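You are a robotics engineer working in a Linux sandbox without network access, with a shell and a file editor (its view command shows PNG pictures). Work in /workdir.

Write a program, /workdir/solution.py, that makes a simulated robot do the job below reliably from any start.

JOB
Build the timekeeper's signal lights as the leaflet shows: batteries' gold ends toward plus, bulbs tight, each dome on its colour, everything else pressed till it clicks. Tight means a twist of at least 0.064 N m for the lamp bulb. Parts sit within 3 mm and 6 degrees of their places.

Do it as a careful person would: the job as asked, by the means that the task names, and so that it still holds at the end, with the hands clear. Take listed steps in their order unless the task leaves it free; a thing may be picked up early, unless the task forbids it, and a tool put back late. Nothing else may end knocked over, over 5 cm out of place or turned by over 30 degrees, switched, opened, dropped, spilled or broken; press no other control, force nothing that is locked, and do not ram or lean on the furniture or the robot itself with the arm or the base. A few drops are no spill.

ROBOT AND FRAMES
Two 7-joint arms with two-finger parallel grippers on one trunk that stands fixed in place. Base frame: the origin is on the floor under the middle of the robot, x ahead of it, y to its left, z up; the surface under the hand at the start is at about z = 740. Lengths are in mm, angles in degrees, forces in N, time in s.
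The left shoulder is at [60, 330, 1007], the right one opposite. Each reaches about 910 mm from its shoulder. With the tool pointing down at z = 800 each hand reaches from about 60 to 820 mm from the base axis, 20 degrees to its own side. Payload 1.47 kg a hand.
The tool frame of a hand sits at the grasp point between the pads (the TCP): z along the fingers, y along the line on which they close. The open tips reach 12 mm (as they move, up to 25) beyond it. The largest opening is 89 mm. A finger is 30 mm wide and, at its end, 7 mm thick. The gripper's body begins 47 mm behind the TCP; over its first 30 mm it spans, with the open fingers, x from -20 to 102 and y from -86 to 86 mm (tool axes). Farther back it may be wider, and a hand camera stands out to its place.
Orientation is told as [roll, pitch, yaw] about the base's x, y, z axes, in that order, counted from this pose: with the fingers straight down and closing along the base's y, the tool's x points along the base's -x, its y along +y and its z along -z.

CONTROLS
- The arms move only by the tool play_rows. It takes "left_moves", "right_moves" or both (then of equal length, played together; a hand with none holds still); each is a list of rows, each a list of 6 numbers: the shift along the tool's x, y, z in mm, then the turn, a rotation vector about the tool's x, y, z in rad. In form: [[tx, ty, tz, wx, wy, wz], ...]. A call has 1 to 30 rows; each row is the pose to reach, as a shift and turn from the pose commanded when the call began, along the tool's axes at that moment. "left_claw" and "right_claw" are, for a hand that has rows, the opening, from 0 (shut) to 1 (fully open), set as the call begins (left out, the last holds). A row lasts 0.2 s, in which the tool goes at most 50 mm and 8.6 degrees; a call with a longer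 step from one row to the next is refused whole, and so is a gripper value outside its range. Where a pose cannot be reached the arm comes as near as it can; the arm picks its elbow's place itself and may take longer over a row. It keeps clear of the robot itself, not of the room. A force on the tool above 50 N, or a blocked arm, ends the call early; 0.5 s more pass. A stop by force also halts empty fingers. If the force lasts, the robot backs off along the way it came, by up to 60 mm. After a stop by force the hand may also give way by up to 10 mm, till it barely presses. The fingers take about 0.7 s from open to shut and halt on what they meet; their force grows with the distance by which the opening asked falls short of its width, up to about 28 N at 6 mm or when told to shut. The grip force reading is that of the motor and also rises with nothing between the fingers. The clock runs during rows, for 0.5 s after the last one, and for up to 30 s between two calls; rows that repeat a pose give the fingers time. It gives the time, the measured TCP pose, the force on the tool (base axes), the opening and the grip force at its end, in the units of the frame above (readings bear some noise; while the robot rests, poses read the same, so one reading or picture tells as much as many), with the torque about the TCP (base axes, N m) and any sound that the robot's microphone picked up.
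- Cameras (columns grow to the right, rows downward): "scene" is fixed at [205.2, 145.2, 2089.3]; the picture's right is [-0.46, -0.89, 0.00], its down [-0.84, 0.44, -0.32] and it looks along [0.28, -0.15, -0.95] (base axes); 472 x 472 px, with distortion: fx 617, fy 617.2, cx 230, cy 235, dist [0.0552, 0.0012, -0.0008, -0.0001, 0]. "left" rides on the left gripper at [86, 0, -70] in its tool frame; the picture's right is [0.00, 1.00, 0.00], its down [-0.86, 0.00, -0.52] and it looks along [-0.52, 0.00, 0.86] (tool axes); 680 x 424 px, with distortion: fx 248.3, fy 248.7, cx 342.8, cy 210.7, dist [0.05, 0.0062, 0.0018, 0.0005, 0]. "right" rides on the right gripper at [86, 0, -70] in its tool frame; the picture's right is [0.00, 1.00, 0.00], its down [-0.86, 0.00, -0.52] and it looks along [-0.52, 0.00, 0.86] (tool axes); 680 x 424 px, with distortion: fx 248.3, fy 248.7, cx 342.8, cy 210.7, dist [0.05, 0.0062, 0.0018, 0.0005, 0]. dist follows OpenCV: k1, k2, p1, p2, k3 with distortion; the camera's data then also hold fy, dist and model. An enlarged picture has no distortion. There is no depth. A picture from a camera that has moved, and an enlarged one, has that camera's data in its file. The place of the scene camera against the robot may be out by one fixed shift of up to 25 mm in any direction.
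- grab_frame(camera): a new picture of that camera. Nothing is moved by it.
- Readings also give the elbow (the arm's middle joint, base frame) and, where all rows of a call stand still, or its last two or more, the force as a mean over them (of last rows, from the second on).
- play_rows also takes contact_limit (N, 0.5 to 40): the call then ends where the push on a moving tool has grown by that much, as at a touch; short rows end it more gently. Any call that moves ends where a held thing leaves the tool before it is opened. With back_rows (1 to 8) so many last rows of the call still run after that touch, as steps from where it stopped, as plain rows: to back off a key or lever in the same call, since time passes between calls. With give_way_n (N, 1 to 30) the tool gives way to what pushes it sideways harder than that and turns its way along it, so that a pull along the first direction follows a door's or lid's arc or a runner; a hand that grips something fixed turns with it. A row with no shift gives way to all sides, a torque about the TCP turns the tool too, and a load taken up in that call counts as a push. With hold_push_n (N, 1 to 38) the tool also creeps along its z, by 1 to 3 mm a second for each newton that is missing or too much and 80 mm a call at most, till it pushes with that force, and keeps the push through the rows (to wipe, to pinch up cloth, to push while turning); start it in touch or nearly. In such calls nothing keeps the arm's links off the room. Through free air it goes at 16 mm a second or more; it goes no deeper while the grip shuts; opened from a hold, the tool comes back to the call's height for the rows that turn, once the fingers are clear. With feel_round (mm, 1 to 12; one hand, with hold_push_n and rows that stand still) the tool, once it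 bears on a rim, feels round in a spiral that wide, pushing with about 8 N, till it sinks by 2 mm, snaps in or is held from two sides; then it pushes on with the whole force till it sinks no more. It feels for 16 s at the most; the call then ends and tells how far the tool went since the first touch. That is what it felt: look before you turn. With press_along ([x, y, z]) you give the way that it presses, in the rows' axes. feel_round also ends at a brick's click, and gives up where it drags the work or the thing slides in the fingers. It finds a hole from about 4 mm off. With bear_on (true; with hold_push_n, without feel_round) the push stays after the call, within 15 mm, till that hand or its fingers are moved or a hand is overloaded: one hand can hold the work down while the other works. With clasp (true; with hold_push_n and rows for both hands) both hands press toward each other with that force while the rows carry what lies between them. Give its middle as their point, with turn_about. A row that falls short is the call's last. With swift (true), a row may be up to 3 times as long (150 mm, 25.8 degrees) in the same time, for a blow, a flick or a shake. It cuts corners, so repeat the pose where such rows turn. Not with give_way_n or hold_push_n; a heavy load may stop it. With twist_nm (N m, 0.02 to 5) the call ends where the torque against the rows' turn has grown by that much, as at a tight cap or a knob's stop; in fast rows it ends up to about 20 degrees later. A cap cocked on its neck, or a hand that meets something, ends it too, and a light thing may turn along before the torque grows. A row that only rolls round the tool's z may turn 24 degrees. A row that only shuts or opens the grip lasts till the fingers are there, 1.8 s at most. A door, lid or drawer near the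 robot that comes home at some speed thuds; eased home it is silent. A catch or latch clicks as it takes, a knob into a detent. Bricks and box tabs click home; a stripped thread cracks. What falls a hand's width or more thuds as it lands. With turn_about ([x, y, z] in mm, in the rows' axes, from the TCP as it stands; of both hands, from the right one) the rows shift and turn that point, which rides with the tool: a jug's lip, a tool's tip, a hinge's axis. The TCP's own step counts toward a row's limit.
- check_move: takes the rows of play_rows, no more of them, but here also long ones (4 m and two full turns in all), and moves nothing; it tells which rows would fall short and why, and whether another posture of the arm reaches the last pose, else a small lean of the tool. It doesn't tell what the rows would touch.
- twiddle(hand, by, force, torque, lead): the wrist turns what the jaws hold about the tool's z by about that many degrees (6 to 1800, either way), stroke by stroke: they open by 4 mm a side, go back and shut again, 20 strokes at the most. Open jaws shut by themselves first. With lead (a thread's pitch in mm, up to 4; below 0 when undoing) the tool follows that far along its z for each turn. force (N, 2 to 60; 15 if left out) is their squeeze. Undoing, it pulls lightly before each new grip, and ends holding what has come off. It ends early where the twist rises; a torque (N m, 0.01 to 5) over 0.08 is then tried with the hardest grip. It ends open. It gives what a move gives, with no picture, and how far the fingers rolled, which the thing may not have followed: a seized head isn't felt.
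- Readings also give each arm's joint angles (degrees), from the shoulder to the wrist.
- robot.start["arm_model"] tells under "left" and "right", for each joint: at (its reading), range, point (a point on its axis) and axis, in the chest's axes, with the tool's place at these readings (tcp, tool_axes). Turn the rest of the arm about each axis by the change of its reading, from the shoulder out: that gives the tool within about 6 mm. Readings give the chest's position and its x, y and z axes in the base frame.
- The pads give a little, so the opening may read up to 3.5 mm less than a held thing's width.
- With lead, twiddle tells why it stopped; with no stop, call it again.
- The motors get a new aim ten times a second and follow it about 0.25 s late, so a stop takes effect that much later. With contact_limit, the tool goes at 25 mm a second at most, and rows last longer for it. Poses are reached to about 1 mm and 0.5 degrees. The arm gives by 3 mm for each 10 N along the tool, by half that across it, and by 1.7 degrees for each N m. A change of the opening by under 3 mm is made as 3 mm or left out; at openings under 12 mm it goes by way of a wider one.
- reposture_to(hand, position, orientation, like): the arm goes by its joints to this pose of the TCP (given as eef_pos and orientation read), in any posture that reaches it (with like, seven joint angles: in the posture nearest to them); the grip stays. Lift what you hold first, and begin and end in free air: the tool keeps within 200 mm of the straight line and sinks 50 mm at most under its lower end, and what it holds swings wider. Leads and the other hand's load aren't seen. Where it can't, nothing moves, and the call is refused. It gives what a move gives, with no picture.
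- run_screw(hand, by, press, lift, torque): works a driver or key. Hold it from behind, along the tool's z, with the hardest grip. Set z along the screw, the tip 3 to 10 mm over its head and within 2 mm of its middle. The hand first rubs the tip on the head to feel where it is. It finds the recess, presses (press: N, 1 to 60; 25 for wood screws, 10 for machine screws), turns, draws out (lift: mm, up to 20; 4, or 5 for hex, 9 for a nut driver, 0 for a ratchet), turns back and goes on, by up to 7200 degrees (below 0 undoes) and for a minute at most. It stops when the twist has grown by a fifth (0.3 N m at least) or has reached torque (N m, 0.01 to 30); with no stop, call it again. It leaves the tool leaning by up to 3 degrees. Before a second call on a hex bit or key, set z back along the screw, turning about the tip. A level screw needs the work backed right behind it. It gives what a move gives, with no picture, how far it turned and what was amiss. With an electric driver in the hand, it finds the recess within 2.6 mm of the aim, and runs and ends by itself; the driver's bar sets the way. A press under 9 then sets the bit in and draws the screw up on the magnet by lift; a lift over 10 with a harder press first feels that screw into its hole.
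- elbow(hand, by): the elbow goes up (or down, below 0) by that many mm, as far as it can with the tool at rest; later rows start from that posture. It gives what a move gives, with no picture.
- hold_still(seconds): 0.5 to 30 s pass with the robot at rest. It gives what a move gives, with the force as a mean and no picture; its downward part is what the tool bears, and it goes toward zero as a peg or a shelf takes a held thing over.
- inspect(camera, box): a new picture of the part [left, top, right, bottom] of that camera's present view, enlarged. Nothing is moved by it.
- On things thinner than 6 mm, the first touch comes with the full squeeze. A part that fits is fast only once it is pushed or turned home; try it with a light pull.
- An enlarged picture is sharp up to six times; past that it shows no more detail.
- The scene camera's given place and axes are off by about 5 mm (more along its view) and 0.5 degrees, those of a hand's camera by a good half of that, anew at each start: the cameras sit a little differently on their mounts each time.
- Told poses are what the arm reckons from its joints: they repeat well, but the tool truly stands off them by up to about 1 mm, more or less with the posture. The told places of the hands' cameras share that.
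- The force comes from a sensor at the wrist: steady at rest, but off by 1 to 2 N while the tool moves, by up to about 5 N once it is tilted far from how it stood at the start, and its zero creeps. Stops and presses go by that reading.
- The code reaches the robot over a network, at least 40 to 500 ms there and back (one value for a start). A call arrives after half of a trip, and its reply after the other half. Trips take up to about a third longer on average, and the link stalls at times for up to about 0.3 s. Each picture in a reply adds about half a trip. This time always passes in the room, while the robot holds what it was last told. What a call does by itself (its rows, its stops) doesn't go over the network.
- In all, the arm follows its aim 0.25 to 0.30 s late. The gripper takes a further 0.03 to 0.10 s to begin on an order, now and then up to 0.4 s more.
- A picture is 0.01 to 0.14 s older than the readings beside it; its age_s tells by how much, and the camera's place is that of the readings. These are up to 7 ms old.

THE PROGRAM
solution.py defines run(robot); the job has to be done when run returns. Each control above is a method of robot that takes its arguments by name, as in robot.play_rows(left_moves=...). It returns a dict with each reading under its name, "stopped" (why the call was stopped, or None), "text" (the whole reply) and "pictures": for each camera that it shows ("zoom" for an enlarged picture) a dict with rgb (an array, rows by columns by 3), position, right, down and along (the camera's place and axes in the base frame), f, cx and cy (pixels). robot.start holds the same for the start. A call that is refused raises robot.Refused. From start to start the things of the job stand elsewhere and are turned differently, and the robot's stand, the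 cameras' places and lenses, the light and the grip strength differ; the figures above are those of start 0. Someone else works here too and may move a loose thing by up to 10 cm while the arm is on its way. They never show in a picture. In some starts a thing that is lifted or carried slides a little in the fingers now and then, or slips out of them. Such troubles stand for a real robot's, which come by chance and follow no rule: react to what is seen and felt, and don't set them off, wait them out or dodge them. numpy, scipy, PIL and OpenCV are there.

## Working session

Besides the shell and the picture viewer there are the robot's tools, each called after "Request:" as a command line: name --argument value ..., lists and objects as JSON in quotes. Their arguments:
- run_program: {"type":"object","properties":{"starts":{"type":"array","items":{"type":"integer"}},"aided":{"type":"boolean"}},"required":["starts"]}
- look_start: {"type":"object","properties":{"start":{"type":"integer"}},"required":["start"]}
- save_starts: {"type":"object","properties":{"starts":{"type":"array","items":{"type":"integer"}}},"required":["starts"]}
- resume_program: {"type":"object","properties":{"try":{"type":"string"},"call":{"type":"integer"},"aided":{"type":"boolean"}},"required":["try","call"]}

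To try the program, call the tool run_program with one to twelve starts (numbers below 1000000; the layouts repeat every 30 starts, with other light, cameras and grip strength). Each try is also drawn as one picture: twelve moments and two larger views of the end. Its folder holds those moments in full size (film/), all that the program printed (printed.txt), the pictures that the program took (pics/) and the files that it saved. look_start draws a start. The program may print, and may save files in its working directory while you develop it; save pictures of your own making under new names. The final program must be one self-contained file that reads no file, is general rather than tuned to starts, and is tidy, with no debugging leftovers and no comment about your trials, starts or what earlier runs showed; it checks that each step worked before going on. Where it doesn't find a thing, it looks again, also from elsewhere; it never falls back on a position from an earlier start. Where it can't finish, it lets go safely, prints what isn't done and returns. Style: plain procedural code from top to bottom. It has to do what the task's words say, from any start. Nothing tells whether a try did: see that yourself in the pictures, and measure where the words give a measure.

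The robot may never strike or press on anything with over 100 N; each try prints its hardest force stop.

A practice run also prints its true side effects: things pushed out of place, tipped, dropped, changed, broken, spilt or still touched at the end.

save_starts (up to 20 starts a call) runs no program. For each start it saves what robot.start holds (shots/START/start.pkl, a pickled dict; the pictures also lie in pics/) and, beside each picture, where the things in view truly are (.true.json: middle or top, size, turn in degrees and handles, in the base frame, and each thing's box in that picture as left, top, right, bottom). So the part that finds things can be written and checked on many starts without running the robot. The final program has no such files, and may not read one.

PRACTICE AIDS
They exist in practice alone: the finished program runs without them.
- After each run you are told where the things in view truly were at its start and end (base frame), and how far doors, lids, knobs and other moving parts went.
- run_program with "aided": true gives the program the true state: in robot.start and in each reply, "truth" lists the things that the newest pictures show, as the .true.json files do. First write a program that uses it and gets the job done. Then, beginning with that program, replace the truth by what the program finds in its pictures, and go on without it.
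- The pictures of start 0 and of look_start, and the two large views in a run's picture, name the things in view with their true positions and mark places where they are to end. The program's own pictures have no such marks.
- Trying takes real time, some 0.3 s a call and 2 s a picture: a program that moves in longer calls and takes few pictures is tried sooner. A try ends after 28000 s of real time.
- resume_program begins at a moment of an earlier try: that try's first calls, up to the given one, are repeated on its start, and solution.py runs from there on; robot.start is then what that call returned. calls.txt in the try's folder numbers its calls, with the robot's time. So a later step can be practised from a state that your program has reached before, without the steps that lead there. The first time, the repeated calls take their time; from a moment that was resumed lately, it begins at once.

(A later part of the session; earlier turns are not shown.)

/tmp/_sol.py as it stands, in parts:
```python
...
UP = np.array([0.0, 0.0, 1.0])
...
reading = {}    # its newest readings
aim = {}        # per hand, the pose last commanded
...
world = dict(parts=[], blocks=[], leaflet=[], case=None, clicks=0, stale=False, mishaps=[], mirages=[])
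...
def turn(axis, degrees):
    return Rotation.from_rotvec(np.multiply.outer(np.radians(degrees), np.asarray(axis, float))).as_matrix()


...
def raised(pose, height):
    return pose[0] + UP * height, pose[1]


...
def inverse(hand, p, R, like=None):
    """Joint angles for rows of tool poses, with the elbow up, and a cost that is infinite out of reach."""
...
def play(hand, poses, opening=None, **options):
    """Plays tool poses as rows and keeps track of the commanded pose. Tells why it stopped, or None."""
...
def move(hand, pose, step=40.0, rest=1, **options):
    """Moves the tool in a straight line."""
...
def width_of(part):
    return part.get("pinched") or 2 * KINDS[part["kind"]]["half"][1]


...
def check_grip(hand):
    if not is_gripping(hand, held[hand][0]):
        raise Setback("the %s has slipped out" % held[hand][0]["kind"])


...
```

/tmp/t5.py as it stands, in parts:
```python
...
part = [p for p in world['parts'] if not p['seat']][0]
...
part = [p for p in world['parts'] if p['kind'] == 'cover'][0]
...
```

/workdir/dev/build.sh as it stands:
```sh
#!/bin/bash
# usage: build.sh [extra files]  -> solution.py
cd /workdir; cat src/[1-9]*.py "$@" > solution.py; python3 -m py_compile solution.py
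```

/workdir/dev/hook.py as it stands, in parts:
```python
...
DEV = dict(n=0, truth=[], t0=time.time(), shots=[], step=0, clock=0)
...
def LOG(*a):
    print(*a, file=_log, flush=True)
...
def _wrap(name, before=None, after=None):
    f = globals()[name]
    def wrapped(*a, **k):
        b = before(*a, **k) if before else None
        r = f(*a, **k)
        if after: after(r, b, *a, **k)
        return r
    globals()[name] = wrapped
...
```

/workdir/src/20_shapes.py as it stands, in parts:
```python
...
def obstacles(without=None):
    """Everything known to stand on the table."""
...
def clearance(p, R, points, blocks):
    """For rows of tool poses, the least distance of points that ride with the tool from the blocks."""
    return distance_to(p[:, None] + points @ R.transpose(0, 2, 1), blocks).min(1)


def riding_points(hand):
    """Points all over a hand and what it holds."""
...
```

```bash
cd /workdir; for f in runs/03[4-9]_start*/log.txt runs/04[01]_start*/log.txt; do grep -H -B2 "left the tool" $f | cut -c1-190 | sed 's/runs\///; s/\/log.txt//' | grep -v "!!!" | head -4; done | head -70; for s in 2035 2038 2039 2040 2041; do echo $s; cat runs/044_start$s/printed.txt; done
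```

```text
034_start40-  #691 1799s bring/take play r [468.   89.8 772.9] F[ 1.7  0.2 -0.3] op 45.6 {'contact_limit': 6}  J68,32,-23,119,-42,9,-100
034_start40-  #692 1801s bring/take play r [468.   89.8 773.1] F[ 1.7  0.3 -0.1] op 31.9   J68,32,-23,119,-42,9,-100
034_start40:  #693 1803s bring/take play r [468.1  89.8 821.9] F[ 1.8  0.  -0.5] op 0.0  ['stopped in row 6 (right hand): the held thing left the tool; the commanded pose is now
035_start41-  #208 504s bring/take play l [369.8  77.1 769.5] F[-0.1 -0.7 -0.1] op 25.6   J37,9,2,143,0,26,-115
035_start41-  #209 506s bring/take play l [369.7  77.1 820. ] F[ 0.2 -0.4 -1.2] op 25.6   J36,1,2,142,0,35,-116
035_start41:  #210 508s travel_above/travel repo l [369.7  76.7 860.7] F[-0.2 -0.1 -0.5] op 0.0  ['heard: thud', 'stopped (left hand): the held thing left the tool; the commande
036_start2006-  #42 122s bring/take play l [419.4 169.1 769.2] F[-0.3 -0.1 -0.1] op 40.0 {'contact_limit': 6}  J21,8,2,145,0,26,82
036_start2006-  #43 124s bring/take play l [419.6 169.1 769.3] F[-0.4 -0.1 -0.1] op 25.5   J21,8,2,145,0,26,82
036_start2006:  #44 126s bring/take play l [419.6 168.6 815.1] F[-0.7 -0.1 -0.2] op 0.0  ['stopped in row 5 (left hand): the held thing left the tool; the commanded pose is now 
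036_start2007-  #418 875s lay_down/travel repo l [449.7 411.6 900. ] F[-0.3 -0.1  0.7] op 51.1  ['heard: thud'] J-9,-8,-2,137,0,50,-11
036_start2007:  #419 875s lay_down/travel repo l [450.1 410.5 900. ] F[0.2 0.  0. ] op 0.0  ['stopped (left hand): the held thing left the tool; the commanded pose is now the me
037_start49-  #304 854s bring/take play r [563.5  57.6 813.1] F[-0.2 -1.3  0.9] op 39.7 {'contact_limit': 6}  J42,35,-3,96,-8,39,47
037_start49-  #305 856s bring/take play r [563.5  57.8 813.5] F[-0.5 -0.9  1.6] op 25.6   J42,35,-3,96,-8,39,47
037_start49:  #306 857s bring/take play r [563.3  58.  863.6] F[-0.6 -1.3  0.9] op 0.0  ['stopped in row 6 (right hand): the held thing left the tool; the commanded pose is now 
037_start50-  #425 1239s make_grippable/pluck play l [605.2   6.  809.1] F[ 1.8 -4.7  0. ] op 20.8   J29,41,2,84,-1,53,-142
037_start50-  #426 1242s make_grippable/pluck play l [603.8  12.7 854.6] F[ -1.2   2.1 -13.4] op 21.2   J28,37,2,82,-1,60,-142
037_start50:  #427 1244s put_aside/travel repo l [600.3   4.  870.3] F[ 0.  -0.6 -0.9] op 0.0  ['stopped (left hand): the held thing left the tool; the commanded pose is now the
037_start51-  #43 114s bring/take play l [674.6 449.5 770.2] F[-0.2 -0.3 -0.2] op 40.0 {'contact_limit': 6}  J-12,43,1,87,-1,49,-79
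037_start51-  #44 116s bring/take play l [674.7 449.6 770.4] F[ 0.2 -0.2 -0.1] op 25.5   J-12,43,1,87,-1,49,-79
037_start51:  #45 117s bring/take play l [674.4 449.  810.5] F[-0.1 -0.1 -0.4] op 0.0  ['stopped in row 5 (left hand): the held thing left the tool; the commanded pose is now th
038_start2012-  #125 260s bring/take play l [493.6 472.1 773.2] F[ 0.5 -0.2  0.1] op 54.3 {'contact_limit': 6}  J-17,17,0,131,0,31,-5
038_start2012-  #126 262s bring/take play l [493.6 472.1 773.2] F[ 0.3 -0.1  0.2] op 41.3   J-17,17,0,131,0,31,-5
038_start2012:  #127 264s bring/take play l [493.6 472.1 823.3] F[ 0.4  0.  -0.1] op 16.5  ['stopped in row 6 (left hand): the held thing left the tool; the commanded pose is no
038_start2013-  #437 900s bring/take play l [743.6 320.3 771.7] F[ 1.2  0.3 -0.1] op 67.5 {'contact_limit': 6}  J6,53,-2,110,9,-44,0
038_start2013-  #438 902s bring/take play l [743.5 320.3 771.8] F[1.1 0.3 0. ] op 54.1   J6,53,-2,110,9,-44,0
038_start2013:  #439 904s bring/take play l [743.7 320.5 821.7] F[ 1.4 -0.2  0. ] op 29.1  ['stopped in row 6 (left hand): the held thing left the tool; the commanded pose is no
038_start2016-  #46 113s bring/take play l [671.8 343.6 820.5] F[-0.3  0.3 -1.2] op 25.2   J0,36,-1,90,0,52,22
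038_start2016-  #47 114s travel_above/travel repo l [671.3 343.4 859.8] F[-0.8 -0.1 -0.5] op 25.5   J0,33,-1,89,0,57,22
038_start2016:  #48 115s travel_above/travel repo l [671.8 343.3 861. ] F[-0.7  0.  -0.3] op 0.0  ['heard: thud', 'stopped (left hand): the held thing left the tool; the command
041_start2022-  #44 110s bring/take play l [478.6 245.5 769.8] F[-0.3 -0.6  0. ] op 39.5 {'contact_limit': 6}  J11,13,0,137,0,28,7
041_start2022-  #45 111s bring/take play l [478.6 245.4 770. ] F[-0.2 -0.7  0.3] op 25.3   J11,13,0,138,0,28,7
041_start2022:  #46 113s bring/take play l [478.8 245.4 820.7] F[-0.3 -0.3  0.1] op 0.0  ['stopped in row 6 (left hand): the held thing left the tool; the commanded pose is now 
2035
Setback: the arm stopped on its way: stopped (left hand): the held thing left the tool; the commanded pose is now the measured one
Setback: the arm stopped on its way: stopped (left hand): the held thing left the tool; the commanded pose is now the measured one
2038
Setback: the dome has slipped out
2039
Setback: the reflector is not between the fingers
Setback: the dome has slipped out
2040
Setback: the fingers did not close on the reflector
Setback: the arm stopped on its way: stopped (right hand): the held thing left the tool; the commanded pose is now the measured one
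2041
Setback: the arm stopped on its way: stopped (left hand): the held thing left the tool; the commanded pose is now the measured one
Setback: the reflector did not show in its seat
Setback: the reflector turns out to be in a seat
```

```bash
cd /workdir; cat > dev/x_drop2.py <<'E'

# drop injection with a tilt: parts are let go once, turned about the jaws' axis, 50 to 110 mm over where they lay
def inject(probability):
    done, state = set(), {}
    def after(r, b, part, plan):
        rng = state.setdefault('rng', np.random.default_rng(int(abs(world['case'][0][0] * 1000 + part['pose'][0][1] * 77))))
        if DEV['step'] in done: return
        done.add(DEV['step'])
        if rng.random() > probability: return
        hand = plan['hand']; p, R = aim[hand]
        for _ in range(12):
            more, pitch = rng.choice([0, 15, 40, 60]), rng.uniform(25, 85) * rng.choice([-1, 1])
            q, S = p + UP * more, R @ turn([0, 1, 0], pitch)
            here = np.array(reading[hand + '_joint angles'], float)
            j, c = inverse(hand, q[None], S[None], here)
            if np.isfinite(c[0]) and clearance(q[None], S[None], riding_points(hand), obstacles())[0] > 12 and np.abs(j[0] - here).max() < 100: break
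        else: return
        move(hand, (q, R), step=12, rest=0); move(hand, (q, S), step=12, rest=1)
        play(hand, [raised(aim[hand], 3 * k) for k in range(1, 5)], width_of(part) + 8)
        move(hand, raised(aim[hand], 30), step=12)
        play(hand, [aim[hand]] * 3, 0)
        print('DROP', part['kind'], '%d mm pitch %.0f' % (50 + more, pitch))
        check_grip(hand)
    _wrap('take', None, after)
inject(0.6)
_print2 = print
def print(*a, **k):
    t = ' '.join(map(str, a))
    if 'file' not in k and ('slipped out' in t or 'thud' in t): return LOG('!!!', t)
    _print2(*a, **k)
E
dev/build.sh dev/hook.py dev/x_drop2.py
```

```text
(no output)
```

Request:
run_program --starts '[1001,1002,1003,1004,1005,1006,1007,1008,1009,1010,1011,1012]' --aided true

```text
start 1001: the program ran to its end; ended at 2291 s after 956 calls; force stops 0; side effects: none; picture: runs/047_start1001/film.png
truly, at the start (base frame, mm): signal case middle [638.0, 43.0, 769.0], turned -91.0 degrees; lamp reflector middle [615.0, -300.0, 748.0], turned 66.0 degrees; lamp reflector middle [709.0, -345.0, 748.0], turned -39.0 degrees; lamp reflector middle [791.0, -86.0, 748.0], turned 129.0 degrees; thick battery middle [544.0, 321.0, 753.0], turned 180.0 degrees; thick battery middle [791.0, 116.0, 753.0], turned 170.0 degrees; battery cover middle [761.0, 315.0, 756.0], turned -27.0 degrees; lamp bulb middle [490.0, -145.0, 752.0], turned 115.0 degrees; lamp bulb middle [382.0, -97.0, 752.0], turned -19.0 degrees; lamp bulb middle [501.0, 118.0, 752.0], turned -89.0 degrees; green dome middle [782.0, -182.0, 767.0], turned 130.0 degrees; amber dome middle [400.0, 18.0, 767.0], turned 64.0 degrees; red dome middle [624.0, 436.0, 767.0], turned 161.0 degrees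; button cap middle [470.0, 206.0, 750.0], turned 76.0 degrees; bulb holder middle [633.0, -157.0, 750.0], turned -90.0 degrees; battery rest middle [609.0, 260.0, 745.0], turned -71.0 degrees
truly, at the end (base frame, mm): signal case middle [638.0, 43.0, 769.0], turned -91.0 degrees; lamp reflector middle [458.0, -539.0, 760.0], turned -144.0 degrees; lamp reflector middle [672.0, 43.0, 786.0], turned -88.0 degrees; lamp reflector middle [674.0, 125.0, 786.0], turned 160.0 degrees; thick battery middle [594.0, 67.0, 793.0], turned -92.0 degrees; thick battery middle [596.0, 122.0, 793.0], turned -91.0 degrees; battery cover middle [595.0, 94.0, 795.0], turned 89.0 degrees; lamp bulb middle [490.0, -145.0, 752.0], turned 115.0 degrees; lamp bulb middle [382.0, -97.0, 752.0], turned -19.0 degrees; lamp bulb middle [501.0, 118.0, 752.0], turned -89.0 degrees; green dome middle [782.0, -182.0, 767.0], turned 130.0 degrees; amber dome middle [400.0, 18.0, 767.0], turned 64.0 degrees; red dome middle [624.0, 436.0, 767.0], turned 161.0 degrees; button cap middle [592.0, -31.0, 792.0], turned 84.0 degrees; blue club t-shirt middle [488.0, 734.0, 781.0], its own corners (two of the hem, then the upper outer ends) [[352.0, 778.0, 742.0], [488.0, 752.0, 741.0], [402.0, 657.0, 743.0], [418.0, 813.0, 741.0]], the middle of its top edge [628.0, 725.0, 749.0], 13% lying open
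[0/52] DROP battery 50 mm pitch 26
[1/108] DROP battery 50 mm pitch 31
[2/171] DROP cover 90 mm pitch 42
[4/293] DROP reflector 90 mm pitch 52
[5/402] DROP reflector 65 mm pitch 43
[6/496] Setback: the reflector is not where it was
[6/563] Setback: the reflector is not where it was
[6/645] Setback: no loose reflector shows on the case
[6/650] Setback: the reflector is not where it was
[6/722] Setback: the reflector is not where it was
[6/800] Setback: no loose reflector shows on the case
[6/806] Setback: the reflector is not where it was
[6/873] Setback: the reflector is not where it was
[6/945] Setback: no loose reflector shows on the case
[6/952] Setback: the reflector is not where it was
[6/952] Stopped: the reflector could not be fitted
[6/952] Not done: reflector, bulb, bulb, bulb, dome, dome, dome
[6/954] end clock 2291 real 3137

start 1002: the program ran to its end; ended at 1389 s after 518 calls; force stops 0; side effects: sl cell0 on the floor; picture: runs/047_start1002/film.png
truly, at the start (base frame, mm): signal case middle [573.0, -17.0, 769.0], turned -90.0 degrees; lamp reflector middle [741.0, -211.0, 748.0], turned 153.0 degrees; lamp reflector middle [527.0, -279.0, 748.0], turned 49.0 degrees; lamp reflector middle [606.0, -287.0, 748.0], turned 115.0 degrees; thick battery middle [401.0, 249.0, 753.0], turned 119.0 degrees; thick battery middle [479.0, 245.0, 753.0], turned 176.0 degrees; battery cover middle [679.0, 268.0, 756.0], turned 5.0 degrees; lamp bulb middle [502.0, -346.0, 752.0], turned 19.0 degrees; lamp bulb middle [392.0, 7.0, 752.0], turned 22.0 degrees; lamp bulb middle [738.0, -352.0, 752.0], turned 12.0 degrees; green dome middle [727.0, -98.0, 767.0], turned 23.0 degrees; amber dome middle [416.0, -228.0, 767.0], turned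 30.0 degrees; red dome middle [708.0, 41.0, 767.0], turned 27.0 degrees; button cap middle [413.0, -78.0, 750.0], turned -54.0 degrees; battery rest middle [548.0, 178.0, 745.0], turned -90.0 degrees; bulb holder middle [583.0, -207.0, 750.0], turned -90.0 degrees
truly, at the end (base frame, mm): signal case middle [573.0, -17.0, 769.0], turned -90.0 degrees; lamp reflector middle [741.0, -211.0, 748.0], turned 153.0 degrees; lamp reflector middle [527.0, -279.0, 748.0], turned 49.0 degrees; lamp reflector middle [606.0, -287.0, 748.0], turned 115.0 degrees; thick battery middle [327.0, 252.0, 13.0], turned -143.0 degrees; thick battery middle [529.0, 60.0, 793.0], turned -90.0 degrees; battery cover middle [679.0, 268.0, 756.0], turned 5.0 degrees; lamp bulb middle [502.0, -346.0, 752.0], turned 19.0 degrees; lamp bulb middle [392.0, 7.0, 752.0], turned 22.0 degrees; lamp bulb middle [738.0, -352.0, 752.0], turned 12.0 degrees; green dome middle [727.0, -98.0, 767.0], turned 23.0 degrees; amber dome middle [416.0, -228.0, 767.0], turned 30.0 degrees; red dome middle [708.0, 41.0, 767.0], turned 27.0 degrees; button cap middle [413.0, -78.0, 750.0], turned -54.0 degrees; blue club t-shirt middle [438.0, 684.0, 781.0], its own corners (two of the hem, then the upper outer ends) [[302.0, 728.0, 742.0], [438.0, 702.0, 741.0], [352.0, 607.0, 743.0], [368.0, 763.0, 741.0]], the middle of its top edge [578.0, 675.0, 749.0], 13% lying open
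[0/49] DROP battery 65 mm pitch -52
[1/133] Setback: no loose battery is to be seen
[1/209] Setback: no loose battery shows on the case
[1/210] Setback: no loose battery is to be seen
[1/284] Setback: no loose battery shows on the case
[1/285] Setback: no loose battery is to be seen
[1/362] Setback: no loose battery shows on the case
[1/363] Setback: no loose battery is to be seen
[1/437] Setback: no loose battery shows on the case
[1/438] Setback: no loose battery is to be seen
[1/515] Setback: no loose battery shows on the case
[1/515] Stopped: the battery could not be fitted
[1/515] Not done: battery, cover, cap, reflector, reflector, reflector, bulb, bulb, bulb, dome, dome, dome
[1/517] end clock 1389 real 2184

start 1003: the program ran to its end; ended at 2444 s after 1111 calls; force stops 0; side effects: none; picture: runs/047_start1003/film.png
truly, at the start (base frame, mm): signal case middle [623.0, -67.0, 769.0], turned -90.0 degrees; lamp reflector middle [478.0, -277.0, 748.0], turned 162.0 degrees; lamp reflector middle [393.0, -321.0, 748.0], turned -139.0 degrees; lamp reflector middle [763.0, -39.0, 748.0], turned -166.0 degrees; thick battery middle [431.0, 130.0, 753.0], turned -57.0 degrees; thick battery middle [740.0, 233.0, 753.0], turned -141.0 degrees; battery cover middle [463.0, 218.0, 756.0], turned 13.0 degrees; lamp bulb middle [764.0, -220.0, 752.0], turned -129.0 degrees; lamp bulb middle [444.0, -90.0, 752.0], turned 171.0 degrees; lamp bulb middle [666.0, -472.0, 752.0], turned 117.0 degrees; green dome middle [620.0, -353.0, 767.0], turned -26.0 degrees; amber dome middle [801.0, -371.0, 767.0], turned 25.0 degrees; red dome middle [721.0, 155.0, 767.0], turned -89.0 degrees; button cap middle [491.0, 48.0, 750.0], turned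 179.0 degrees; bulb holder middle [633.0, -257.0, 750.0], turned -90.0 degrees; battery rest middle [598.0, 128.0, 745.0], turned -90.0 degrees
truly, at the end (base frame, mm): signal case middle [623.0, -67.0, 769.0], turned -90.0 degrees; lamp reflector middle [657.0, -150.0, 786.0], turned -164.0 degrees; lamp reflector middle [657.0, 14.0, 786.0], turned 116.0 degrees; lamp reflector middle [657.0, -68.0, 786.0], turned -106.0 degrees; thick battery middle [579.0, 10.0, 793.0], turned -90.0 degrees; thick battery middle [579.0, -45.0, 793.0], turned -90.0 degrees; battery cover middle [579.0, -17.0, 795.0], turned -90.0 degrees; lamp bulb middle [657.0, -67.0, 809.0], turned -155.0 degrees; lamp bulb middle [657.0, 15.0, 809.0], turned 143.0 degrees; lamp bulb middle [701.0, -636.0, 752.0], turned 133.0 degrees; green dome middle [620.0, -353.0, 767.0], turned -26.0 degrees; amber dome middle [801.0, -371.0, 767.0], turned 25.0 degrees; red dome middle [721.0, 155.0, 767.0], turned -89.0 degrees; button cap middle [579.0, -142.0, 792.0], turned 163.0 degrees; blue club t-shirt middle [488.0, 634.0, 781.0], its own corners (two of the hem, then the upper outer ends) [[352.0, 678.0, 742.0], [488.0, 652.0, 741.0], [402.0, 557.0, 743.0], [418.0, 713.0, 741.0]], the middle of its top edge [628.0, 625.0, 749.0], 13% lying open
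[1/83] DROP battery 110 mm pitch 66
[2/149] DROP cover 90 mm pitch 37
[4/267] Setback: the fingers did not close on the reflector
[4/287] DROP reflector 90 mm pitch 44
[5/347] DROP reflector 90 mm pitch 50
[7/491] DROP bulb 110 mm pitch 43
[9/658] Setback: the bulb is not where it was
[9/725] Setback: the bulb is not where it was
[9/804] Setback: no loose bulb shows on the case
[9/805] Setback: no loose bulb is to be seen
[9/878] Setback: the bulb is not where it was
[9/954] Setback: no loose bulb shows on the case
[9/955] Setback: no loose bulb is to be seen
[9/1028] Setback: no loose bulb shows on the case
[9/1029] Setback: no loose bulb is to be seen
[9/1106] Setback: no loose bulb shows on the case
[9/1106] Stopped: the bulb could not be fitted
[9/1106] Not done: bulb, dome, dome, dome
[9/1110] end clock 2444 real 2700

start 1004: the program ran to its end; ended at 1467 s after 760 calls; force stops 0; side effects: none; picture: runs/047_start1004/film.png
truly, at the start (base frame, mm): signal case middle [584.0, -25.0, 769.0], turned -89.0 degrees; lamp reflector middle [718.0, -332.0, 748.0], turned -92.0 degrees; lamp reflector middle [737.0, -219.0, 748.0], turned 70.0 degrees; lamp reflector middle [541.0, -298.0, 748.0], turned 17.0 degrees; thick battery middle [434.0, 221.0, 753.0], turned 80.0 degrees; thick battery middle [711.0, 54.0, 753.0], turned 117.0 degrees; battery cover middle [758.0, 273.0, 756.0], turned 78.0 degrees; lamp bulb middle [619.0, -431.0, 752.0], turned -93.0 degrees; lamp bulb middle [316.0, -89.0, 752.0], turned 169.0 degrees; lamp bulb middle [447.0, -278.0, 752.0], turned -107.0 degrees; green dome middle [717.0, -20.0, 773.0], turned -176.0 degrees; amber dome middle [720.0, -134.0, 773.0], turned 172.0 degrees; red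 dome middle [437.0, 21.0, 767.0], turned 127.0 degrees; button cap middle [485.0, 273.0, 750.0], turned -176.0 degrees; battery rest middle [548.0, 178.0, 745.0], turned -90.0 degrees; bulb holder middle [583.0, -207.0, 750.0], turned -90.0 degrees
truly, at the end (base frame, mm): signal case middle [584.0, -25.0, 769.0], turned -89.0 degrees; lamp reflector middle [619.0, -107.0, 786.0], turned -59.0 degrees; lamp reflector middle [618.0, -25.0, 786.0], turned 28.0 degrees; lamp reflector middle [617.0, 57.0, 786.0], turned 38.0 degrees; thick battery middle [538.0, 51.0, 793.0], turned -90.0 degrees; thick battery middle [539.0, -3.0, 793.0], turned -89.0 degrees; battery cover middle [539.0, 24.0, 795.0], turned -89.0 degrees; lamp bulb middle [618.0, -25.0, 809.0], turned -131.0 degrees; lamp bulb middle [619.0, -107.0, 809.0], turned 69.0 degrees; lamp bulb middle [616.0, 57.0, 809.0], turned -140.0 degrees; green dome middle [616.0, 57.0, 812.0], turned 125.0 degrees; amber dome middle [618.0, -25.0, 812.0], turned 57.0 degrees; red dome middle [619.0, -107.0, 812.0], turned 133.0 degrees; button cap middle [541.0, -101.0, 792.0], turned 98.0 degrees; blue club t-shirt middle [438.0, 684.0, 781.0], its own corners (two of the hem, then the upper outer ends) [[302.0, 728.0, 742.0], [438.0, 703.0, 741.0], [352.0, 607.0, 743.0], [368.0, 763.0, 741.0]], the middle of its top edge [578.0, 675.0, 749.0], 13% lying open
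[0/41] Setback: the battery is not between the fingers
[2/120] DROP cover 90 mm pitch 81
[4/219] DROP reflector 90 mm pitch 56
[6/306] DROP reflector 50 mm pitch -73
[7/363] DROP bulb 110 mm pitch -47
[10/512] DROP dome 110 mm pitch 57
[11/604] DROP dome 90 mm pitch 40
[12/692] DROP dome 90 mm pitch -42
[12/760] end clock 1466 real 1933

start 1005: the program ran to its end; ended at 1425 s after 769 calls; force stops 0; side effects: none; picture: runs/047_start1005/film.png
truly, at the start (base frame, mm): signal case middle [573.0, -67.0, 769.0], turned -90.0 degrees; lamp reflector middle [471.0, -437.0, 748.0], turned -60.0 degrees; lamp reflector middle [448.0, -214.0, 748.0], turned 1.0 degrees; lamp reflector middle [724.0, -55.0, 748.0], turned -128.0 degrees; thick battery middle [467.0, 221.0, 753.0], turned 115.0 degrees; thick battery middle [412.0, -91.0, 753.0], turned -121.0 degrees; battery cover middle [613.0, 306.0, 756.0], turned -6.0 degrees; lamp bulb middle [349.0, -283.0, 752.0], turned -72.0 degrees; lamp bulb middle [289.0, -187.0, 752.0], turned 108.0 degrees; lamp bulb middle [694.0, -377.0, 752.0], turned 175.0 degrees; green dome middle [619.0, 220.0, 767.0], turned -31.0 degrees; amber dome middle [722.0, -206.0, 767.0], turned -17.0 degrees; red dome middle [414.0, 58.0, 767.0], turned 140.0 degrees; button cap middle [740.0, 241.0, 750.0], turned 70.0 degrees; battery rest middle [548.0, 128.0, 745.0], turned -90.0 degrees; bulb holder middle [583.0, -257.0, 750.0], turned -90.0 degrees
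truly, at the end (base frame, mm): signal case middle [572.0, -68.0, 769.0], turned -90.0 degrees; lamp reflector middle [606.0, -150.0, 786.0], turned -89.0 degrees; lamp reflector middle [607.0, -68.0, 786.0], turned 14.0 degrees; thick battery middle [528.0, -45.0, 793.0], turned -90.0 degrees; thick battery middle [529.0, 10.0, 793.0], turned -90.0 degrees; battery cover middle [529.0, -17.0, 795.0], turned 90.0 degrees; lamp bulb middle [606.0, -150.0, 809.0], turned 30.0 degrees; lamp bulb middle [606.0, -68.0, 809.0], turned -163.0 degrees; lamp bulb middle [607.0, 14.0, 809.0], turned -46.0 degrees; green dome middle [607.0, 14.0, 812.0], turned 167.0 degrees; amber dome middle [606.0, -68.0, 812.0], turned -76.0 degrees; red dome middle [606.0, -150.0, 812.0], turned -145.0 degrees; button cap middle [528.0, -142.0, 792.0], turned -3.0 degrees; blue club t-shirt middle [438.0, 634.0, 781.0], its own corners (two of the hem, then the upper outer ends) [[302.0, 678.0, 742.0], [438.0, 652.0, 741.0], [352.0, 557.0, 743.0], [368.0, 713.0, 741.0]], the middle of its top edge [578.0, 625.0, 749.0], 13% lying open
[2/102] DROP cover 110 mm pitch 53
[3/192] DROP cap 65 mm pitch 67
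[4/286] DROP reflector 110 mm pitch -60
[6/364] DROP reflector 65 mm pitch 37
[8/466] DROP bulb 90 mm pitch -49
[9/538] DROP bulb 90 mm pitch -59
[12/709] DROP dome 110 mm pitch -82
[12/765] end clock 1426 real 1810

start 1006: the program ran to its end; ended at 1984 s after 982 calls; force stops 0; side effects: none; picture: runs/047_start1006/film.png
truly, at the start (base frame, mm): signal case middle [623.0, -17.0, 769.0], turned -90.0 degrees; lamp reflector middle [384.0, -195.0, 748.0], turned 21.0 degrees; lamp reflector middle [468.0, -111.0, 748.0], turned 8.0 degrees; lamp reflector middle [691.0, -374.0, 748.0], turned -112.0 degrees; thick battery middle [596.0, 233.0, 753.0], turned 20.0 degrees; thick battery middle [436.0, 40.0, 753.0], turned 94.0 degrees; battery cover middle [746.0, 355.0, 756.0], turned -79.0 degrees; lamp bulb middle [614.0, -369.0, 752.0], turned -58.0 degrees; lamp bulb middle [495.0, -8.0, 752.0], turned 94.0 degrees; lamp bulb middle [436.0, -44.0, 752.0], turned 22.0 degrees; green dome middle [786.0, 11.0, 773.0], turned -167.0 degrees; amber dome middle [819.0, -257.0, 767.0], turned 0.0 degrees; red dome middle [751.0, 183.0, 767.0], turned -61.0 degrees; button cap middle [418.0, 180.0, 750.0], turned 134.0 degrees; bulb holder middle [633.0, -207.0, 750.0], turned -90.0 degrees; battery rest middle [598.0, 178.0, 745.0], turned -90.0 degrees
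truly, at the end (base frame, mm): signal case middle [622.0, -17.0, 769.0], turned -90.0 degrees; lamp reflector middle [657.0, -99.0, 786.0], turned -43.0 degrees; lamp reflector middle [656.0, 65.0, 786.0], turned -79.0 degrees; lamp reflector middle [657.0, -17.0, 786.0], turned 39.0 degrees; thick battery middle [578.0, 6.0, 793.0], turned -90.0 degrees; thick battery middle [578.0, 60.0, 793.0], turned -89.0 degrees; battery cover middle [578.0, 33.0, 795.0], turned 90.0 degrees; lamp bulb middle [656.0, 65.0, 809.0], turned -139.0 degrees; lamp bulb middle [656.0, -17.0, 809.0], turned -143.0 degrees; lamp bulb middle [657.0, -99.0, 809.0], turned 73.0 degrees; green dome middle [656.0, 65.0, 812.0], turned -83.0 degrees; amber dome middle [656.0, -17.0, 812.0], turned -104.0 degrees; red dome middle [657.0, -99.0, 812.0], turned 16.0 degrees; button cap middle [579.0, -92.0, 792.0], turned 143.0 degrees; blue club t-shirt middle [488.0, 684.0, 781.0], its own corners (two of the hem, then the upper outer ends) [[352.0, 728.0, 742.0], [488.0, 702.0, 741.0], [402.0, 607.0, 743.0], [418.0, 763.0, 741.0]], the middle of its top edge [628.0, 675.0, 749.0], 13% lying open
[2/119] Setback: the cover is not between the fingers
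[2/136] DROP cover 90 mm pitch 27
[4/258] DROP reflector 50 mm pitch 31
[5/320] DROP reflector 50 mm pitch -63
[6/427] DROP reflector 50 mm pitch -52
[7/534] DROP bulb 90 mm pitch 70
[9/650] pluck bulb True
[9/657] drag bulb
[9/681] DROP bulb 50 mm pitch 32
[10/756] DROP dome 90 mm pitch 39
[11/828] DROP dome 110 mm pitch 43
[11/854] pluck dome False
[11/854] drag dome
[12/920] DROP dome 50 mm pitch -50
[12/981] end clock 1984 real 2404

start 1007: the program ran to its end; ended at 1501 s after 740 calls; force stops 0; side effects: none; picture: runs/047_start1007/film.png
truly, at the start (base frame, mm): signal case middle [574.0, -67.0, 769.0], turned -89.0 degrees; lamp reflector middle [372.0, -363.0, 748.0], turned 25.0 degrees; lamp reflector middle [699.0, -411.0, 748.0], turned -104.0 degrees; lamp reflector middle [453.0, -203.0, 748.0], turned 177.0 degrees; thick battery middle [720.0, 138.0, 753.0], turned 118.0 degrees; thick battery middle [424.0, 132.0, 753.0], turned -88.0 degrees; battery cover middle [607.0, 330.0, 756.0], turned 167.0 degrees; lamp bulb middle [342.0, -209.0, 752.0], turned 132.0 degrees; lamp bulb middle [433.0, -273.0, 752.0], turned -163.0 degrees; lamp bulb middle [528.0, -410.0, 752.0], turned 113.0 degrees; green dome middle [708.0, -119.0, 773.0], turned -177.0 degrees; amber dome middle [727.0, -223.0, 767.0], turned -42.0 degrees; red dome middle [382.0, -72.0, 767.0], turned -41.0 degrees; button cap middle [646.0, 241.0, 750.0], turned -29.0 degrees; bulb holder middle [583.0, -257.0, 750.0], turned -90.0 degrees; battery rest middle [548.0, 128.0, 745.0], turned -90.0 degrees
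truly, at the end (base frame, mm): signal case middle [574.0, -67.0, 769.0], turned -89.0 degrees; lamp reflector middle [608.0, -67.0, 786.0], turned -49.0 degrees; lamp reflector middle [607.0, 16.0, 786.0], turned -147.0 degrees; lamp reflector middle [610.0, -149.0, 786.0], turned -22.0 degrees; thick battery middle [529.0, 10.0, 793.0], turned -89.0 degrees; thick battery middle [530.0, -45.0, 793.0], turned -89.0 degrees; battery cover middle [529.0, -18.0, 795.0], turned 91.0 degrees; lamp bulb middle [609.0, -148.0, 809.0], turned -142.0 degrees; lamp bulb middle [608.0, -66.0, 809.0], turned 166.0 degrees; lamp bulb middle [606.0, 16.0, 809.0], turned -142.0 degrees; green dome middle [606.0, 16.0, 812.0], turned 7.0 degrees; amber dome middle [608.0, -66.0, 812.0], turned 32.0 degrees; red dome middle [609.0, -148.0, 812.0], turned -57.0 degrees; button cap middle [531.0, -142.0, 792.0], turned -177.0 degrees; blue club t-shirt middle [438.0, 634.0, 781.0], its own corners (two of the hem, then the upper outer ends) [[302.0, 678.0, 742.0], [438.0, 652.0, 741.0], [352.0, 557.0, 743.0], [368.0, 713.0, 741.0]], the middle of its top edge [578.0, 625.0, 749.0], 13% lying open
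[4/169] DROP reflector 90 mm pitch 30
[5/225] DROP reflector 65 mm pitch 29
[6/287] DROP reflector 50 mm pitch -28
[7/348] DROP bulb 110 mm pitch -56
[8/419] DROP bulb 65 mm pitch 48
[9/493] DROP bulb 110 mm pitch 48
[11/595] DROP dome 90 mm pitch 29
[12/688] DROP dome 50 mm pitch 60
[12/739] end clock 1501 real 1859

start 1008: the program ran to its end; ended at 2459 s after 1286 calls; force stops 0; side effects: none; picture: runs/047_start1008/film.png
truly, at the start (base frame, mm): signal case middle [428.0, -68.0, 769.0], turned -86.0 degrees; lamp reflector middle [688.0, -395.0, 748.0], turned -83.0 degrees; lamp reflector middle [606.0, -123.0, 748.0], turned 72.0 degrees; lamp reflector middle [740.0, -285.0, 748.0], turned -159.0 degrees; thick battery middle [703.0, 127.0, 753.0], turned -34.0 degrees; thick battery middle [596.0, -45.0, 753.0], turned 65.0 degrees; battery cover middle [527.0, 316.0, 756.0], turned -86.0 degrees; lamp bulb middle [677.0, -173.0, 752.0], turned 74.0 degrees; lamp bulb middle [597.0, -387.0, 752.0], turned -32.0 degrees; lamp bulb middle [739.0, -159.0, 752.0], turned -90.0 degrees; green dome middle [724.0, -45.0, 767.0], turned -98.0 degrees; amber dome middle [709.0, 39.0, 767.0], turned 114.0 degrees; red dome middle [792.0, 245.0, 767.0], turned 126.0 degrees; button cap middle [558.0, 35.0, 750.0], turned 96.0 degrees; bulb holder middle [583.0, -257.0, 750.0], turned -90.0 degrees; battery rest middle [548.0, 128.0, 745.0], turned -90.0 degrees
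truly, at the end (base frame, mm): signal case middle [428.0, -68.0, 769.0], turned -86.0 degrees; lamp reflector middle [463.0, -67.0, 786.0], turned -132.0 degrees; lamp reflector middle [467.0, -148.0, 786.0], turned -64.0 degrees; lamp reflector middle [457.0, 15.0, 786.0], turned 161.0 degrees; thick battery middle [383.0, -49.0, 793.0], turned -86.0 degrees; thick battery middle [380.0, 6.0, 793.0], turned -86.0 degrees; battery cover middle [381.0, -21.0, 795.0], turned 94.0 degrees; lamp bulb middle [462.0, -66.0, 809.0], turned -57.0 degrees; lamp bulb middle [457.0, 16.0, 809.0], turned -17.0 degrees; lamp bulb middle [468.0, -148.0, 809.0], turned 76.0 degrees; green dome middle [457.0, 15.0, 811.0], turned 2.0 degrees; amber dome middle [462.0, -66.0, 812.0], turned 114.0 degrees; red dome middle [468.0, -148.0, 812.0], turned 2.0 degrees; button cap middle [389.0, -146.0, 792.0], turned 50.0 degrees; blue club t-shirt middle [438.0, 634.0, 781.0], its own corners (two of the hem, then the upper outer ends) [[302.0, 678.0, 742.0], [438.0, 652.0, 741.0], [352.0, 557.0, 743.0], [368.0, 713.0, 741.0]], the middle of its top edge [578.0, 625.0, 749.0], 13% lying open
[0/50] DROP battery 110 mm pitch 63
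[1/113] pluck battery True
[2/164] DROP cover 50 mm pitch 51
[5/275] DROP reflector 65 mm pitch 46
[6/331] DROP reflector 90 mm pitch 40
[6/426] Setback: no grip takes the reflector to its seat
[6/503] Setback: no grip takes the reflector to its seat
[6/586] Setback: no grip takes the reflector to its seat
[6/715] Setback: no loose reflector shows on the case
[8/851] DROP bulb 50 mm pitch -28
[9/939] DROP bulb 110 mm pitch -75
[11/1050] DROP dome 90 mm pitch -67
[11/1098] Setback: the fingers did not get down beside the dome
[11/1124] Setback: the fingers did not get down beside the dome
[12/1226] DROP dome 110 mm pitch -67
[12/1282] end clock 2459 real 2985

start 1009: the program ran to its end; ended at 1871 s after 879 calls; force stops 0; side effects: none; picture: runs/047_start1009/film.png
truly, at the start (base frame, mm): signal case middle [573.0, 33.0, 769.0], turned -90.0 degrees; lamp reflector middle [428.0, 23.0, 748.0], turned 71.0 degrees; lamp reflector middle [370.0, -229.0, 748.0], turned -105.0 degrees; lamp reflector middle [630.0, -280.0, 748.0], turned -171.0 degrees; thick battery middle [439.0, 164.0, 753.0], turned -37.0 degrees; thick battery middle [583.0, 330.0, 753.0], turned -137.0 degrees; battery cover middle [709.0, 256.0, 756.0], turned 25.0 degrees; lamp bulb middle [438.0, -244.0, 752.0], turned 130.0 degrees; lamp bulb middle [400.0, -135.0, 752.0], turned -25.0 degrees; lamp bulb middle [722.0, 56.0, 752.0], turned -79.0 degrees; green dome middle [710.0, -26.0, 767.0], turned 32.0 degrees; amber dome middle [729.0, -149.0, 767.0], turned -120.0 degrees; red dome middle [726.0, 146.0, 767.0], turned -31.0 degrees; button cap middle [380.0, 233.0, 750.0], turned 157.0 degrees; battery rest middle [548.0, 228.0, 745.0], turned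 -90.0 degrees; bulb holder middle [583.0, -157.0, 750.0], turned -90.0 degrees
truly, at the end (base frame, mm): signal case middle [573.0, 33.0, 769.0], turned -90.0 degrees; lamp reflector middle [607.0, 115.0, 786.0], turned 58.0 degrees; lamp reflector middle [607.0, -50.0, 786.0], turned -89.0 degrees; lamp reflector middle [608.0, 33.0, 786.0], turned -35.0 degrees; thick battery middle [529.0, 110.0, 793.0], turned -90.0 degrees; thick battery middle [529.0, 56.0, 793.0], turned -90.0 degrees; battery cover middle [529.0, 83.0, 795.0], turned -90.0 degrees; lamp bulb middle [607.0, 115.0, 809.0], turned -126.0 degrees; lamp bulb middle [607.0, -49.0, 809.0], turned -153.0 degrees; lamp bulb middle [607.0, 33.0, 809.0], turned -131.0 degrees; green dome middle [356.0, -79.0, 774.0], turned 128.0 degrees; amber dome middle [729.0, -149.0, 767.0], turned -120.0 degrees; red dome middle [726.0, 146.0, 767.0], turned -31.0 degrees; button cap middle [529.0, -42.0, 792.0], turned 126.0 degrees; blue club t-shirt middle [438.0, 734.0, 781.0], its own corners (two of the hem, then the upper outer ends) [[302.0, 778.0, 742.0], [438.0, 752.0, 741.0], [352.0, 657.0, 743.0], [368.0, 813.0, 741.0]], the middle of its top edge [578.0, 725.0, 749.0], 13% lying open
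[0/49] DROP battery 110 mm pitch -52
[1/113] DROP battery 110 mm pitch -39
[2/177] DROP cover 90 mm pitch 33
[2/250] Setback: no grip takes the cover to its seat
[3/312] DROP cap 50 mm pitch 55
[5/402] DROP reflector 65 mm pitch 27
[8/526] DROP bulb 110 mm pitch 75
[8/557] pluck bulb True
[9/610] Setback: the bulb is not where it was
[9/640] pluck bulb True
[9/643] drag bulb
[10/712] DROP dome 110 mm pitch 42
[10/741] Setback: the dome is not between the fingers
[10/752] Setback: the dome is not between the fingers
[10/768] pluck dome True
[10/775] Setback: the dome is not between the fingers
[10/783] Setback: the dome is not between the fingers
[10/789] Setback: the dome is not between the fingers
[10/792] drag dome
[10/805] Setback: the dome is not between the fingers
[10/849] Setback: the dome does not go into its seat
[10/867] Setback: the dome is not between the fingers
[10/873] Setback: the dome is not between the fingers
[10/873] Stopped: the dome could not be fitted
[10/873] Not done: dome, dome, dome
[10/876] end clock 1871 real 2211

start 1010: the program ran to its end; ended at 1566 s after 802 calls; force stops 0; side effects: none; picture: runs/047_start1010/film.png
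truly, at the start (base frame, mm): signal case middle [580.0, 89.0, 769.0], turned -92.0 degrees; lamp reflector middle [717.0, -52.0, 748.0], turned -69.0 degrees; lamp reflector middle [396.0, -3.0, 748.0], turned -57.0 degrees; lamp reflector middle [469.0, -180.0, 748.0], turned -104.0 degrees; thick battery middle [445.0, 99.0, 753.0], turned 137.0 degrees; thick battery middle [389.0, 309.0, 753.0], turned 49.0 degrees; battery cover middle [655.0, 396.0, 756.0], turned -163.0 degrees; lamp bulb middle [570.0, -197.0, 752.0], turned -113.0 degrees; lamp bulb middle [332.0, -93.0, 752.0], turned 114.0 degrees; lamp bulb middle [724.0, -192.0, 752.0], turned -23.0 degrees; green dome middle [665.0, 295.0, 767.0], turned 176.0 degrees; amber dome middle [725.0, 46.0, 767.0], turned 137.0 degrees; red dome middle [626.0, 483.0, 767.0], turned 5.0 degrees; button cap middle [360.0, 163.0, 750.0], turned 112.0 degrees; battery rest middle [548.0, 278.0, 745.0], turned -90.0 degrees; bulb holder middle [583.0, -107.0, 750.0], turned -90.0 degrees
truly, at the end (base frame, mm): signal case middle [580.0, 89.0, 769.0], turned -91.0 degrees; lamp reflector middle [611.0, 6.0, 786.0], turned 139.0 degrees; lamp reflector middle [614.0, 87.0, 786.0], turned -7.0 degrees; thick battery middle [538.0, 167.0, 793.0], turned -91.0 degrees; thick battery middle [536.0, 112.0, 793.0], turned -91.0 degrees; battery cover middle [537.0, 140.0, 795.0], turned 89.0 degrees; lamp bulb middle [614.0, 88.0, 809.0], turned -130.0 degrees; green dome middle [616.0, 170.0, 812.0], turned -1.0 degrees; amber dome middle [614.0, 88.0, 812.0], turned -52.0 degrees; red dome middle [612.0, 6.0, 812.0], turned 85.0 degrees; button cap middle [534.0, 15.0, 792.0], turned 147.0 degrees; blue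 club t-shirt middle [438.0, 784.0, 781.0], its own corners (two of the hem, then the upper outer ends) [[302.0, 828.0, 742.0], [438.0, 802.0, 741.0], [352.0, 707.0, 743.0], [368.0, 863.0, 741.0]], the middle of its top edge [578.0, 775.0, 749.0], 13% lying open
[0/52] DROP battery 65 mm pitch -34
[1/120] DROP battery 90 mm pitch -45
[5/272] DROP reflector 90 mm pitch -75
[8/440] DROP bulb 110 mm pitch 34
[9/515] DROP bulb 110 mm pitch -45
[10/588] DROP dome 65 mm pitch 35
[12/738] DROP dome 50 mm pitch -32
[12/800] end clock 1566 real 2007

start 1011: the program ran to its end; ended at 2105 s after 1106 calls; force stops 0; side effects: none; picture: runs/047_start1011/film.png
truly, at the start (base frame, mm): signal case middle [670.0, 121.0, 769.0], turned -88.0 degrees; lamp reflector middle [598.0, -256.0, 748.0], turned -83.0 degrees; lamp reflector middle [852.0, -126.0, 748.0], turned -35.0 degrees; lamp reflector middle [544.0, -15.0, 748.0], turned -73.0 degrees; thick battery middle [674.0, 449.0, 753.0], turned 111.0 degrees; thick battery middle [821.0, 128.0, 753.0], turned -55.0 degrees; battery cover middle [790.0, 320.0, 756.0], turned -159.0 degrees; lamp bulb middle [540.0, 173.0, 752.0], turned -104.0 degrees; lamp bulb middle [472.0, 118.0, 752.0], turned 118.0 degrees; lamp bulb middle [485.0, -80.0, 752.0], turned -3.0 degrees; green dome middle [763.0, 438.0, 767.0], turned 161.0 degrees; amber dome middle [415.0, 7.0, 767.0], turned -62.0 degrees; red dome middle [454.0, 279.0, 767.0], turned 80.0 degrees; button cap middle [552.0, 342.0, 750.0], turned 15.0 degrees; battery rest middle [648.0, 328.0, 745.0], turned -90.0 degrees
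truly, at the end (base frame, mm): signal case middle [669.0, 121.0, 769.0], turned -88.0 degrees; lamp reflector middle [704.0, 121.0, 786.0], turned -55.0 degrees; lamp reflector middle [706.0, 39.0, 786.0], turned 83.0 degrees; lamp reflector middle [702.0, 203.0, 786.0], turned -32.0 degrees; thick battery middle [623.0, 197.0, 793.0], turned -87.0 degrees; thick battery middle [625.0, 142.0, 793.0], turned -88.0 degrees; battery cover middle [624.0, 170.0, 795.0], turned -88.0 degrees; lamp bulb middle [706.0, 40.0, 809.0], turned 37.0 degrees; lamp bulb middle [701.0, 204.0, 809.0], turned 175.0 degrees; lamp bulb middle [703.0, 122.0, 809.0], turned 164.0 degrees; green dome middle [917.0, 802.0, 767.0], turned -90.0 degrees; amber dome middle [415.0, 7.0, 767.0], turned -62.0 degrees; red dome middle [454.0, 279.0, 767.0], turned 80.0 degrees; button cap middle [627.0, 45.0, 792.0], turned 109.0 degrees
[0/49] DROP battery 110 mm pitch 75
[1/126] DROP battery 90 mm pitch 63
[1/159] pluck battery True
[3/229] DROP cap 65 mm pitch 41
[4/324] DROP reflector 50 mm pitch -26
[5/387] DROP reflector 90 mm pitch -32
[6/447] DROP reflector 90 mm pitch 35
[8/566] DROP bulb 90 mm pitch 33
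[9/640] DROP bulb 90 mm pitch -49
[10/717] DROP dome 90 mm pitch 48
[10/795] Setback: no loose dome shows on the case
[10/796] Setback: no loose dome is to be seen
[10/875] Setback: no loose dome shows on the case
[10/876] Setback: no loose dome is to be seen
[10/951] Setback: no loose dome shows on the case
[10/952] Setback: no loose dome is to be seen
[10/1027] Setback: no loose dome shows on the case
[10/1028] Setback: no loose dome is to be seen
[10/1102] Setback: no loose dome shows on the case
[10/1102] Stopped: the dome could not be fitted
[10/1102] Not done: dome, dome, dome
[10/1104] end clock 2105 real 2557

start 1012: the program ran to its end; ended at 1911 s after 869 calls; force stops 0; side effects: sl mirror2 on the floor; picture: runs/047_start1012/film.png
truly, at the start (base frame, mm): signal case middle [573.0, -67.0, 769.0], turned -90.0 degrees; lamp reflector middle [416.0, -311.0, 748.0], turned 14.0 degrees; lamp reflector middle [571.0, -385.0, 748.0], turned -58.0 degrees; lamp reflector middle [443.0, -224.0, 748.0], turned 12.0 degrees; thick battery middle [530.0, 143.0, 758.0], turned -83.0 degrees; thick battery middle [689.0, -32.0, 753.0], turned -105.0 degrees; battery cover middle [728.0, 297.0, 756.0], turned 11.0 degrees; lamp bulb middle [720.0, -109.0, 752.0], turned 173.0 degrees; lamp bulb middle [770.0, -306.0, 752.0], turned 46.0 degrees; lamp bulb middle [347.0, -250.0, 752.0], turned -93.0 degrees; green dome middle [435.0, -127.0, 767.0], turned 170.0 degrees; amber dome middle [741.0, -206.0, 767.0], turned 27.0 degrees; red dome middle [742.0, 92.0, 767.0], turned 5.0 degrees; button cap middle [663.0, 175.0, 750.0], turned -27.0 degrees; battery rest middle [498.0, 166.0, 745.0], turned -88.0 degrees; bulb holder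 middle [583.0, -257.0, 750.0], turned -90.0 degrees
truly, at the end (base frame, mm): signal case middle [573.0, -67.0, 769.0], turned -90.0 degrees; lamp reflector middle [607.0, -68.0, 786.0], turned -150.0 degrees; lamp reflector middle [607.0, 15.0, 786.0], turned 93.0 degrees; lamp reflector middle [974.0, 289.0, 20.0], turned -109.0 degrees; thick battery middle [529.0, -44.0, 793.0], turned -90.0 degrees; thick battery middle [529.0, 10.0, 793.0], turned -91.0 degrees; battery cover middle [529.0, -17.0, 795.0], turned -91.0 degrees; lamp bulb middle [720.0, -109.0, 752.0], turned 173.0 degrees; lamp bulb middle [770.0, -306.0, 752.0], turned 46.0 degrees; lamp bulb middle [303.0, -294.0, 752.0], turned 62.0 degrees; green dome middle [435.0, -127.0, 767.0], turned 170.0 degrees; amber dome middle [741.0, -206.0, 767.0], turned 27.0 degrees; red dome middle [742.0, 92.0, 767.0], turned 5.0 degrees; button cap middle [528.0, -142.0, 792.0], turned -99.0 degrees; blue club t-shirt middle [438.0, 634.0, 781.0], its own corners (two of the hem, then the upper outer ends) [[302.0, 678.0, 742.0], [438.0, 652.0, 741.0], [352.0, 557.0, 743.0], [368.0, 713.0, 741.0]], the middle of its top edge [578.0, 625.0, 749.0], 13% lying open
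[0/49] DROP battery 90 mm pitch 66
[1/139] DROP battery 90 mm pitch 35
[2/203] DROP cover 65 mm pitch 57
[4/316] DROP reflector 90 mm pitch -47
[5/389] DROP reflector 110 mm pitch -25
[6/474] Setback: the reflector did not show in its seat
[6/480] Setback: the reflector did not show in its seat
[6/563] Setback: the reflector sits too badly in the fingers
[6/565] Setback: the arm stopped on its way: stopped (right hand): the held thing left the tool; the commanded pose is now the measured one
[6/631] Setback: the reflector is not where it was
[6/708] Setback: no loose reflector shows on the case
[6/713] Setback: the reflector is not where it was
[6/790] Setback: no loose reflector shows on the case
[6/791] Setback: no loose reflector is to be seen
[6/867] Setback: no loose reflector shows on the case
[6/867] Stopped: the reflector could not be fitted
[6/867] Not done: reflector, bulb, bulb, bulb, dome, dome, dome
[6/869] end clock 1911 real 2569
```

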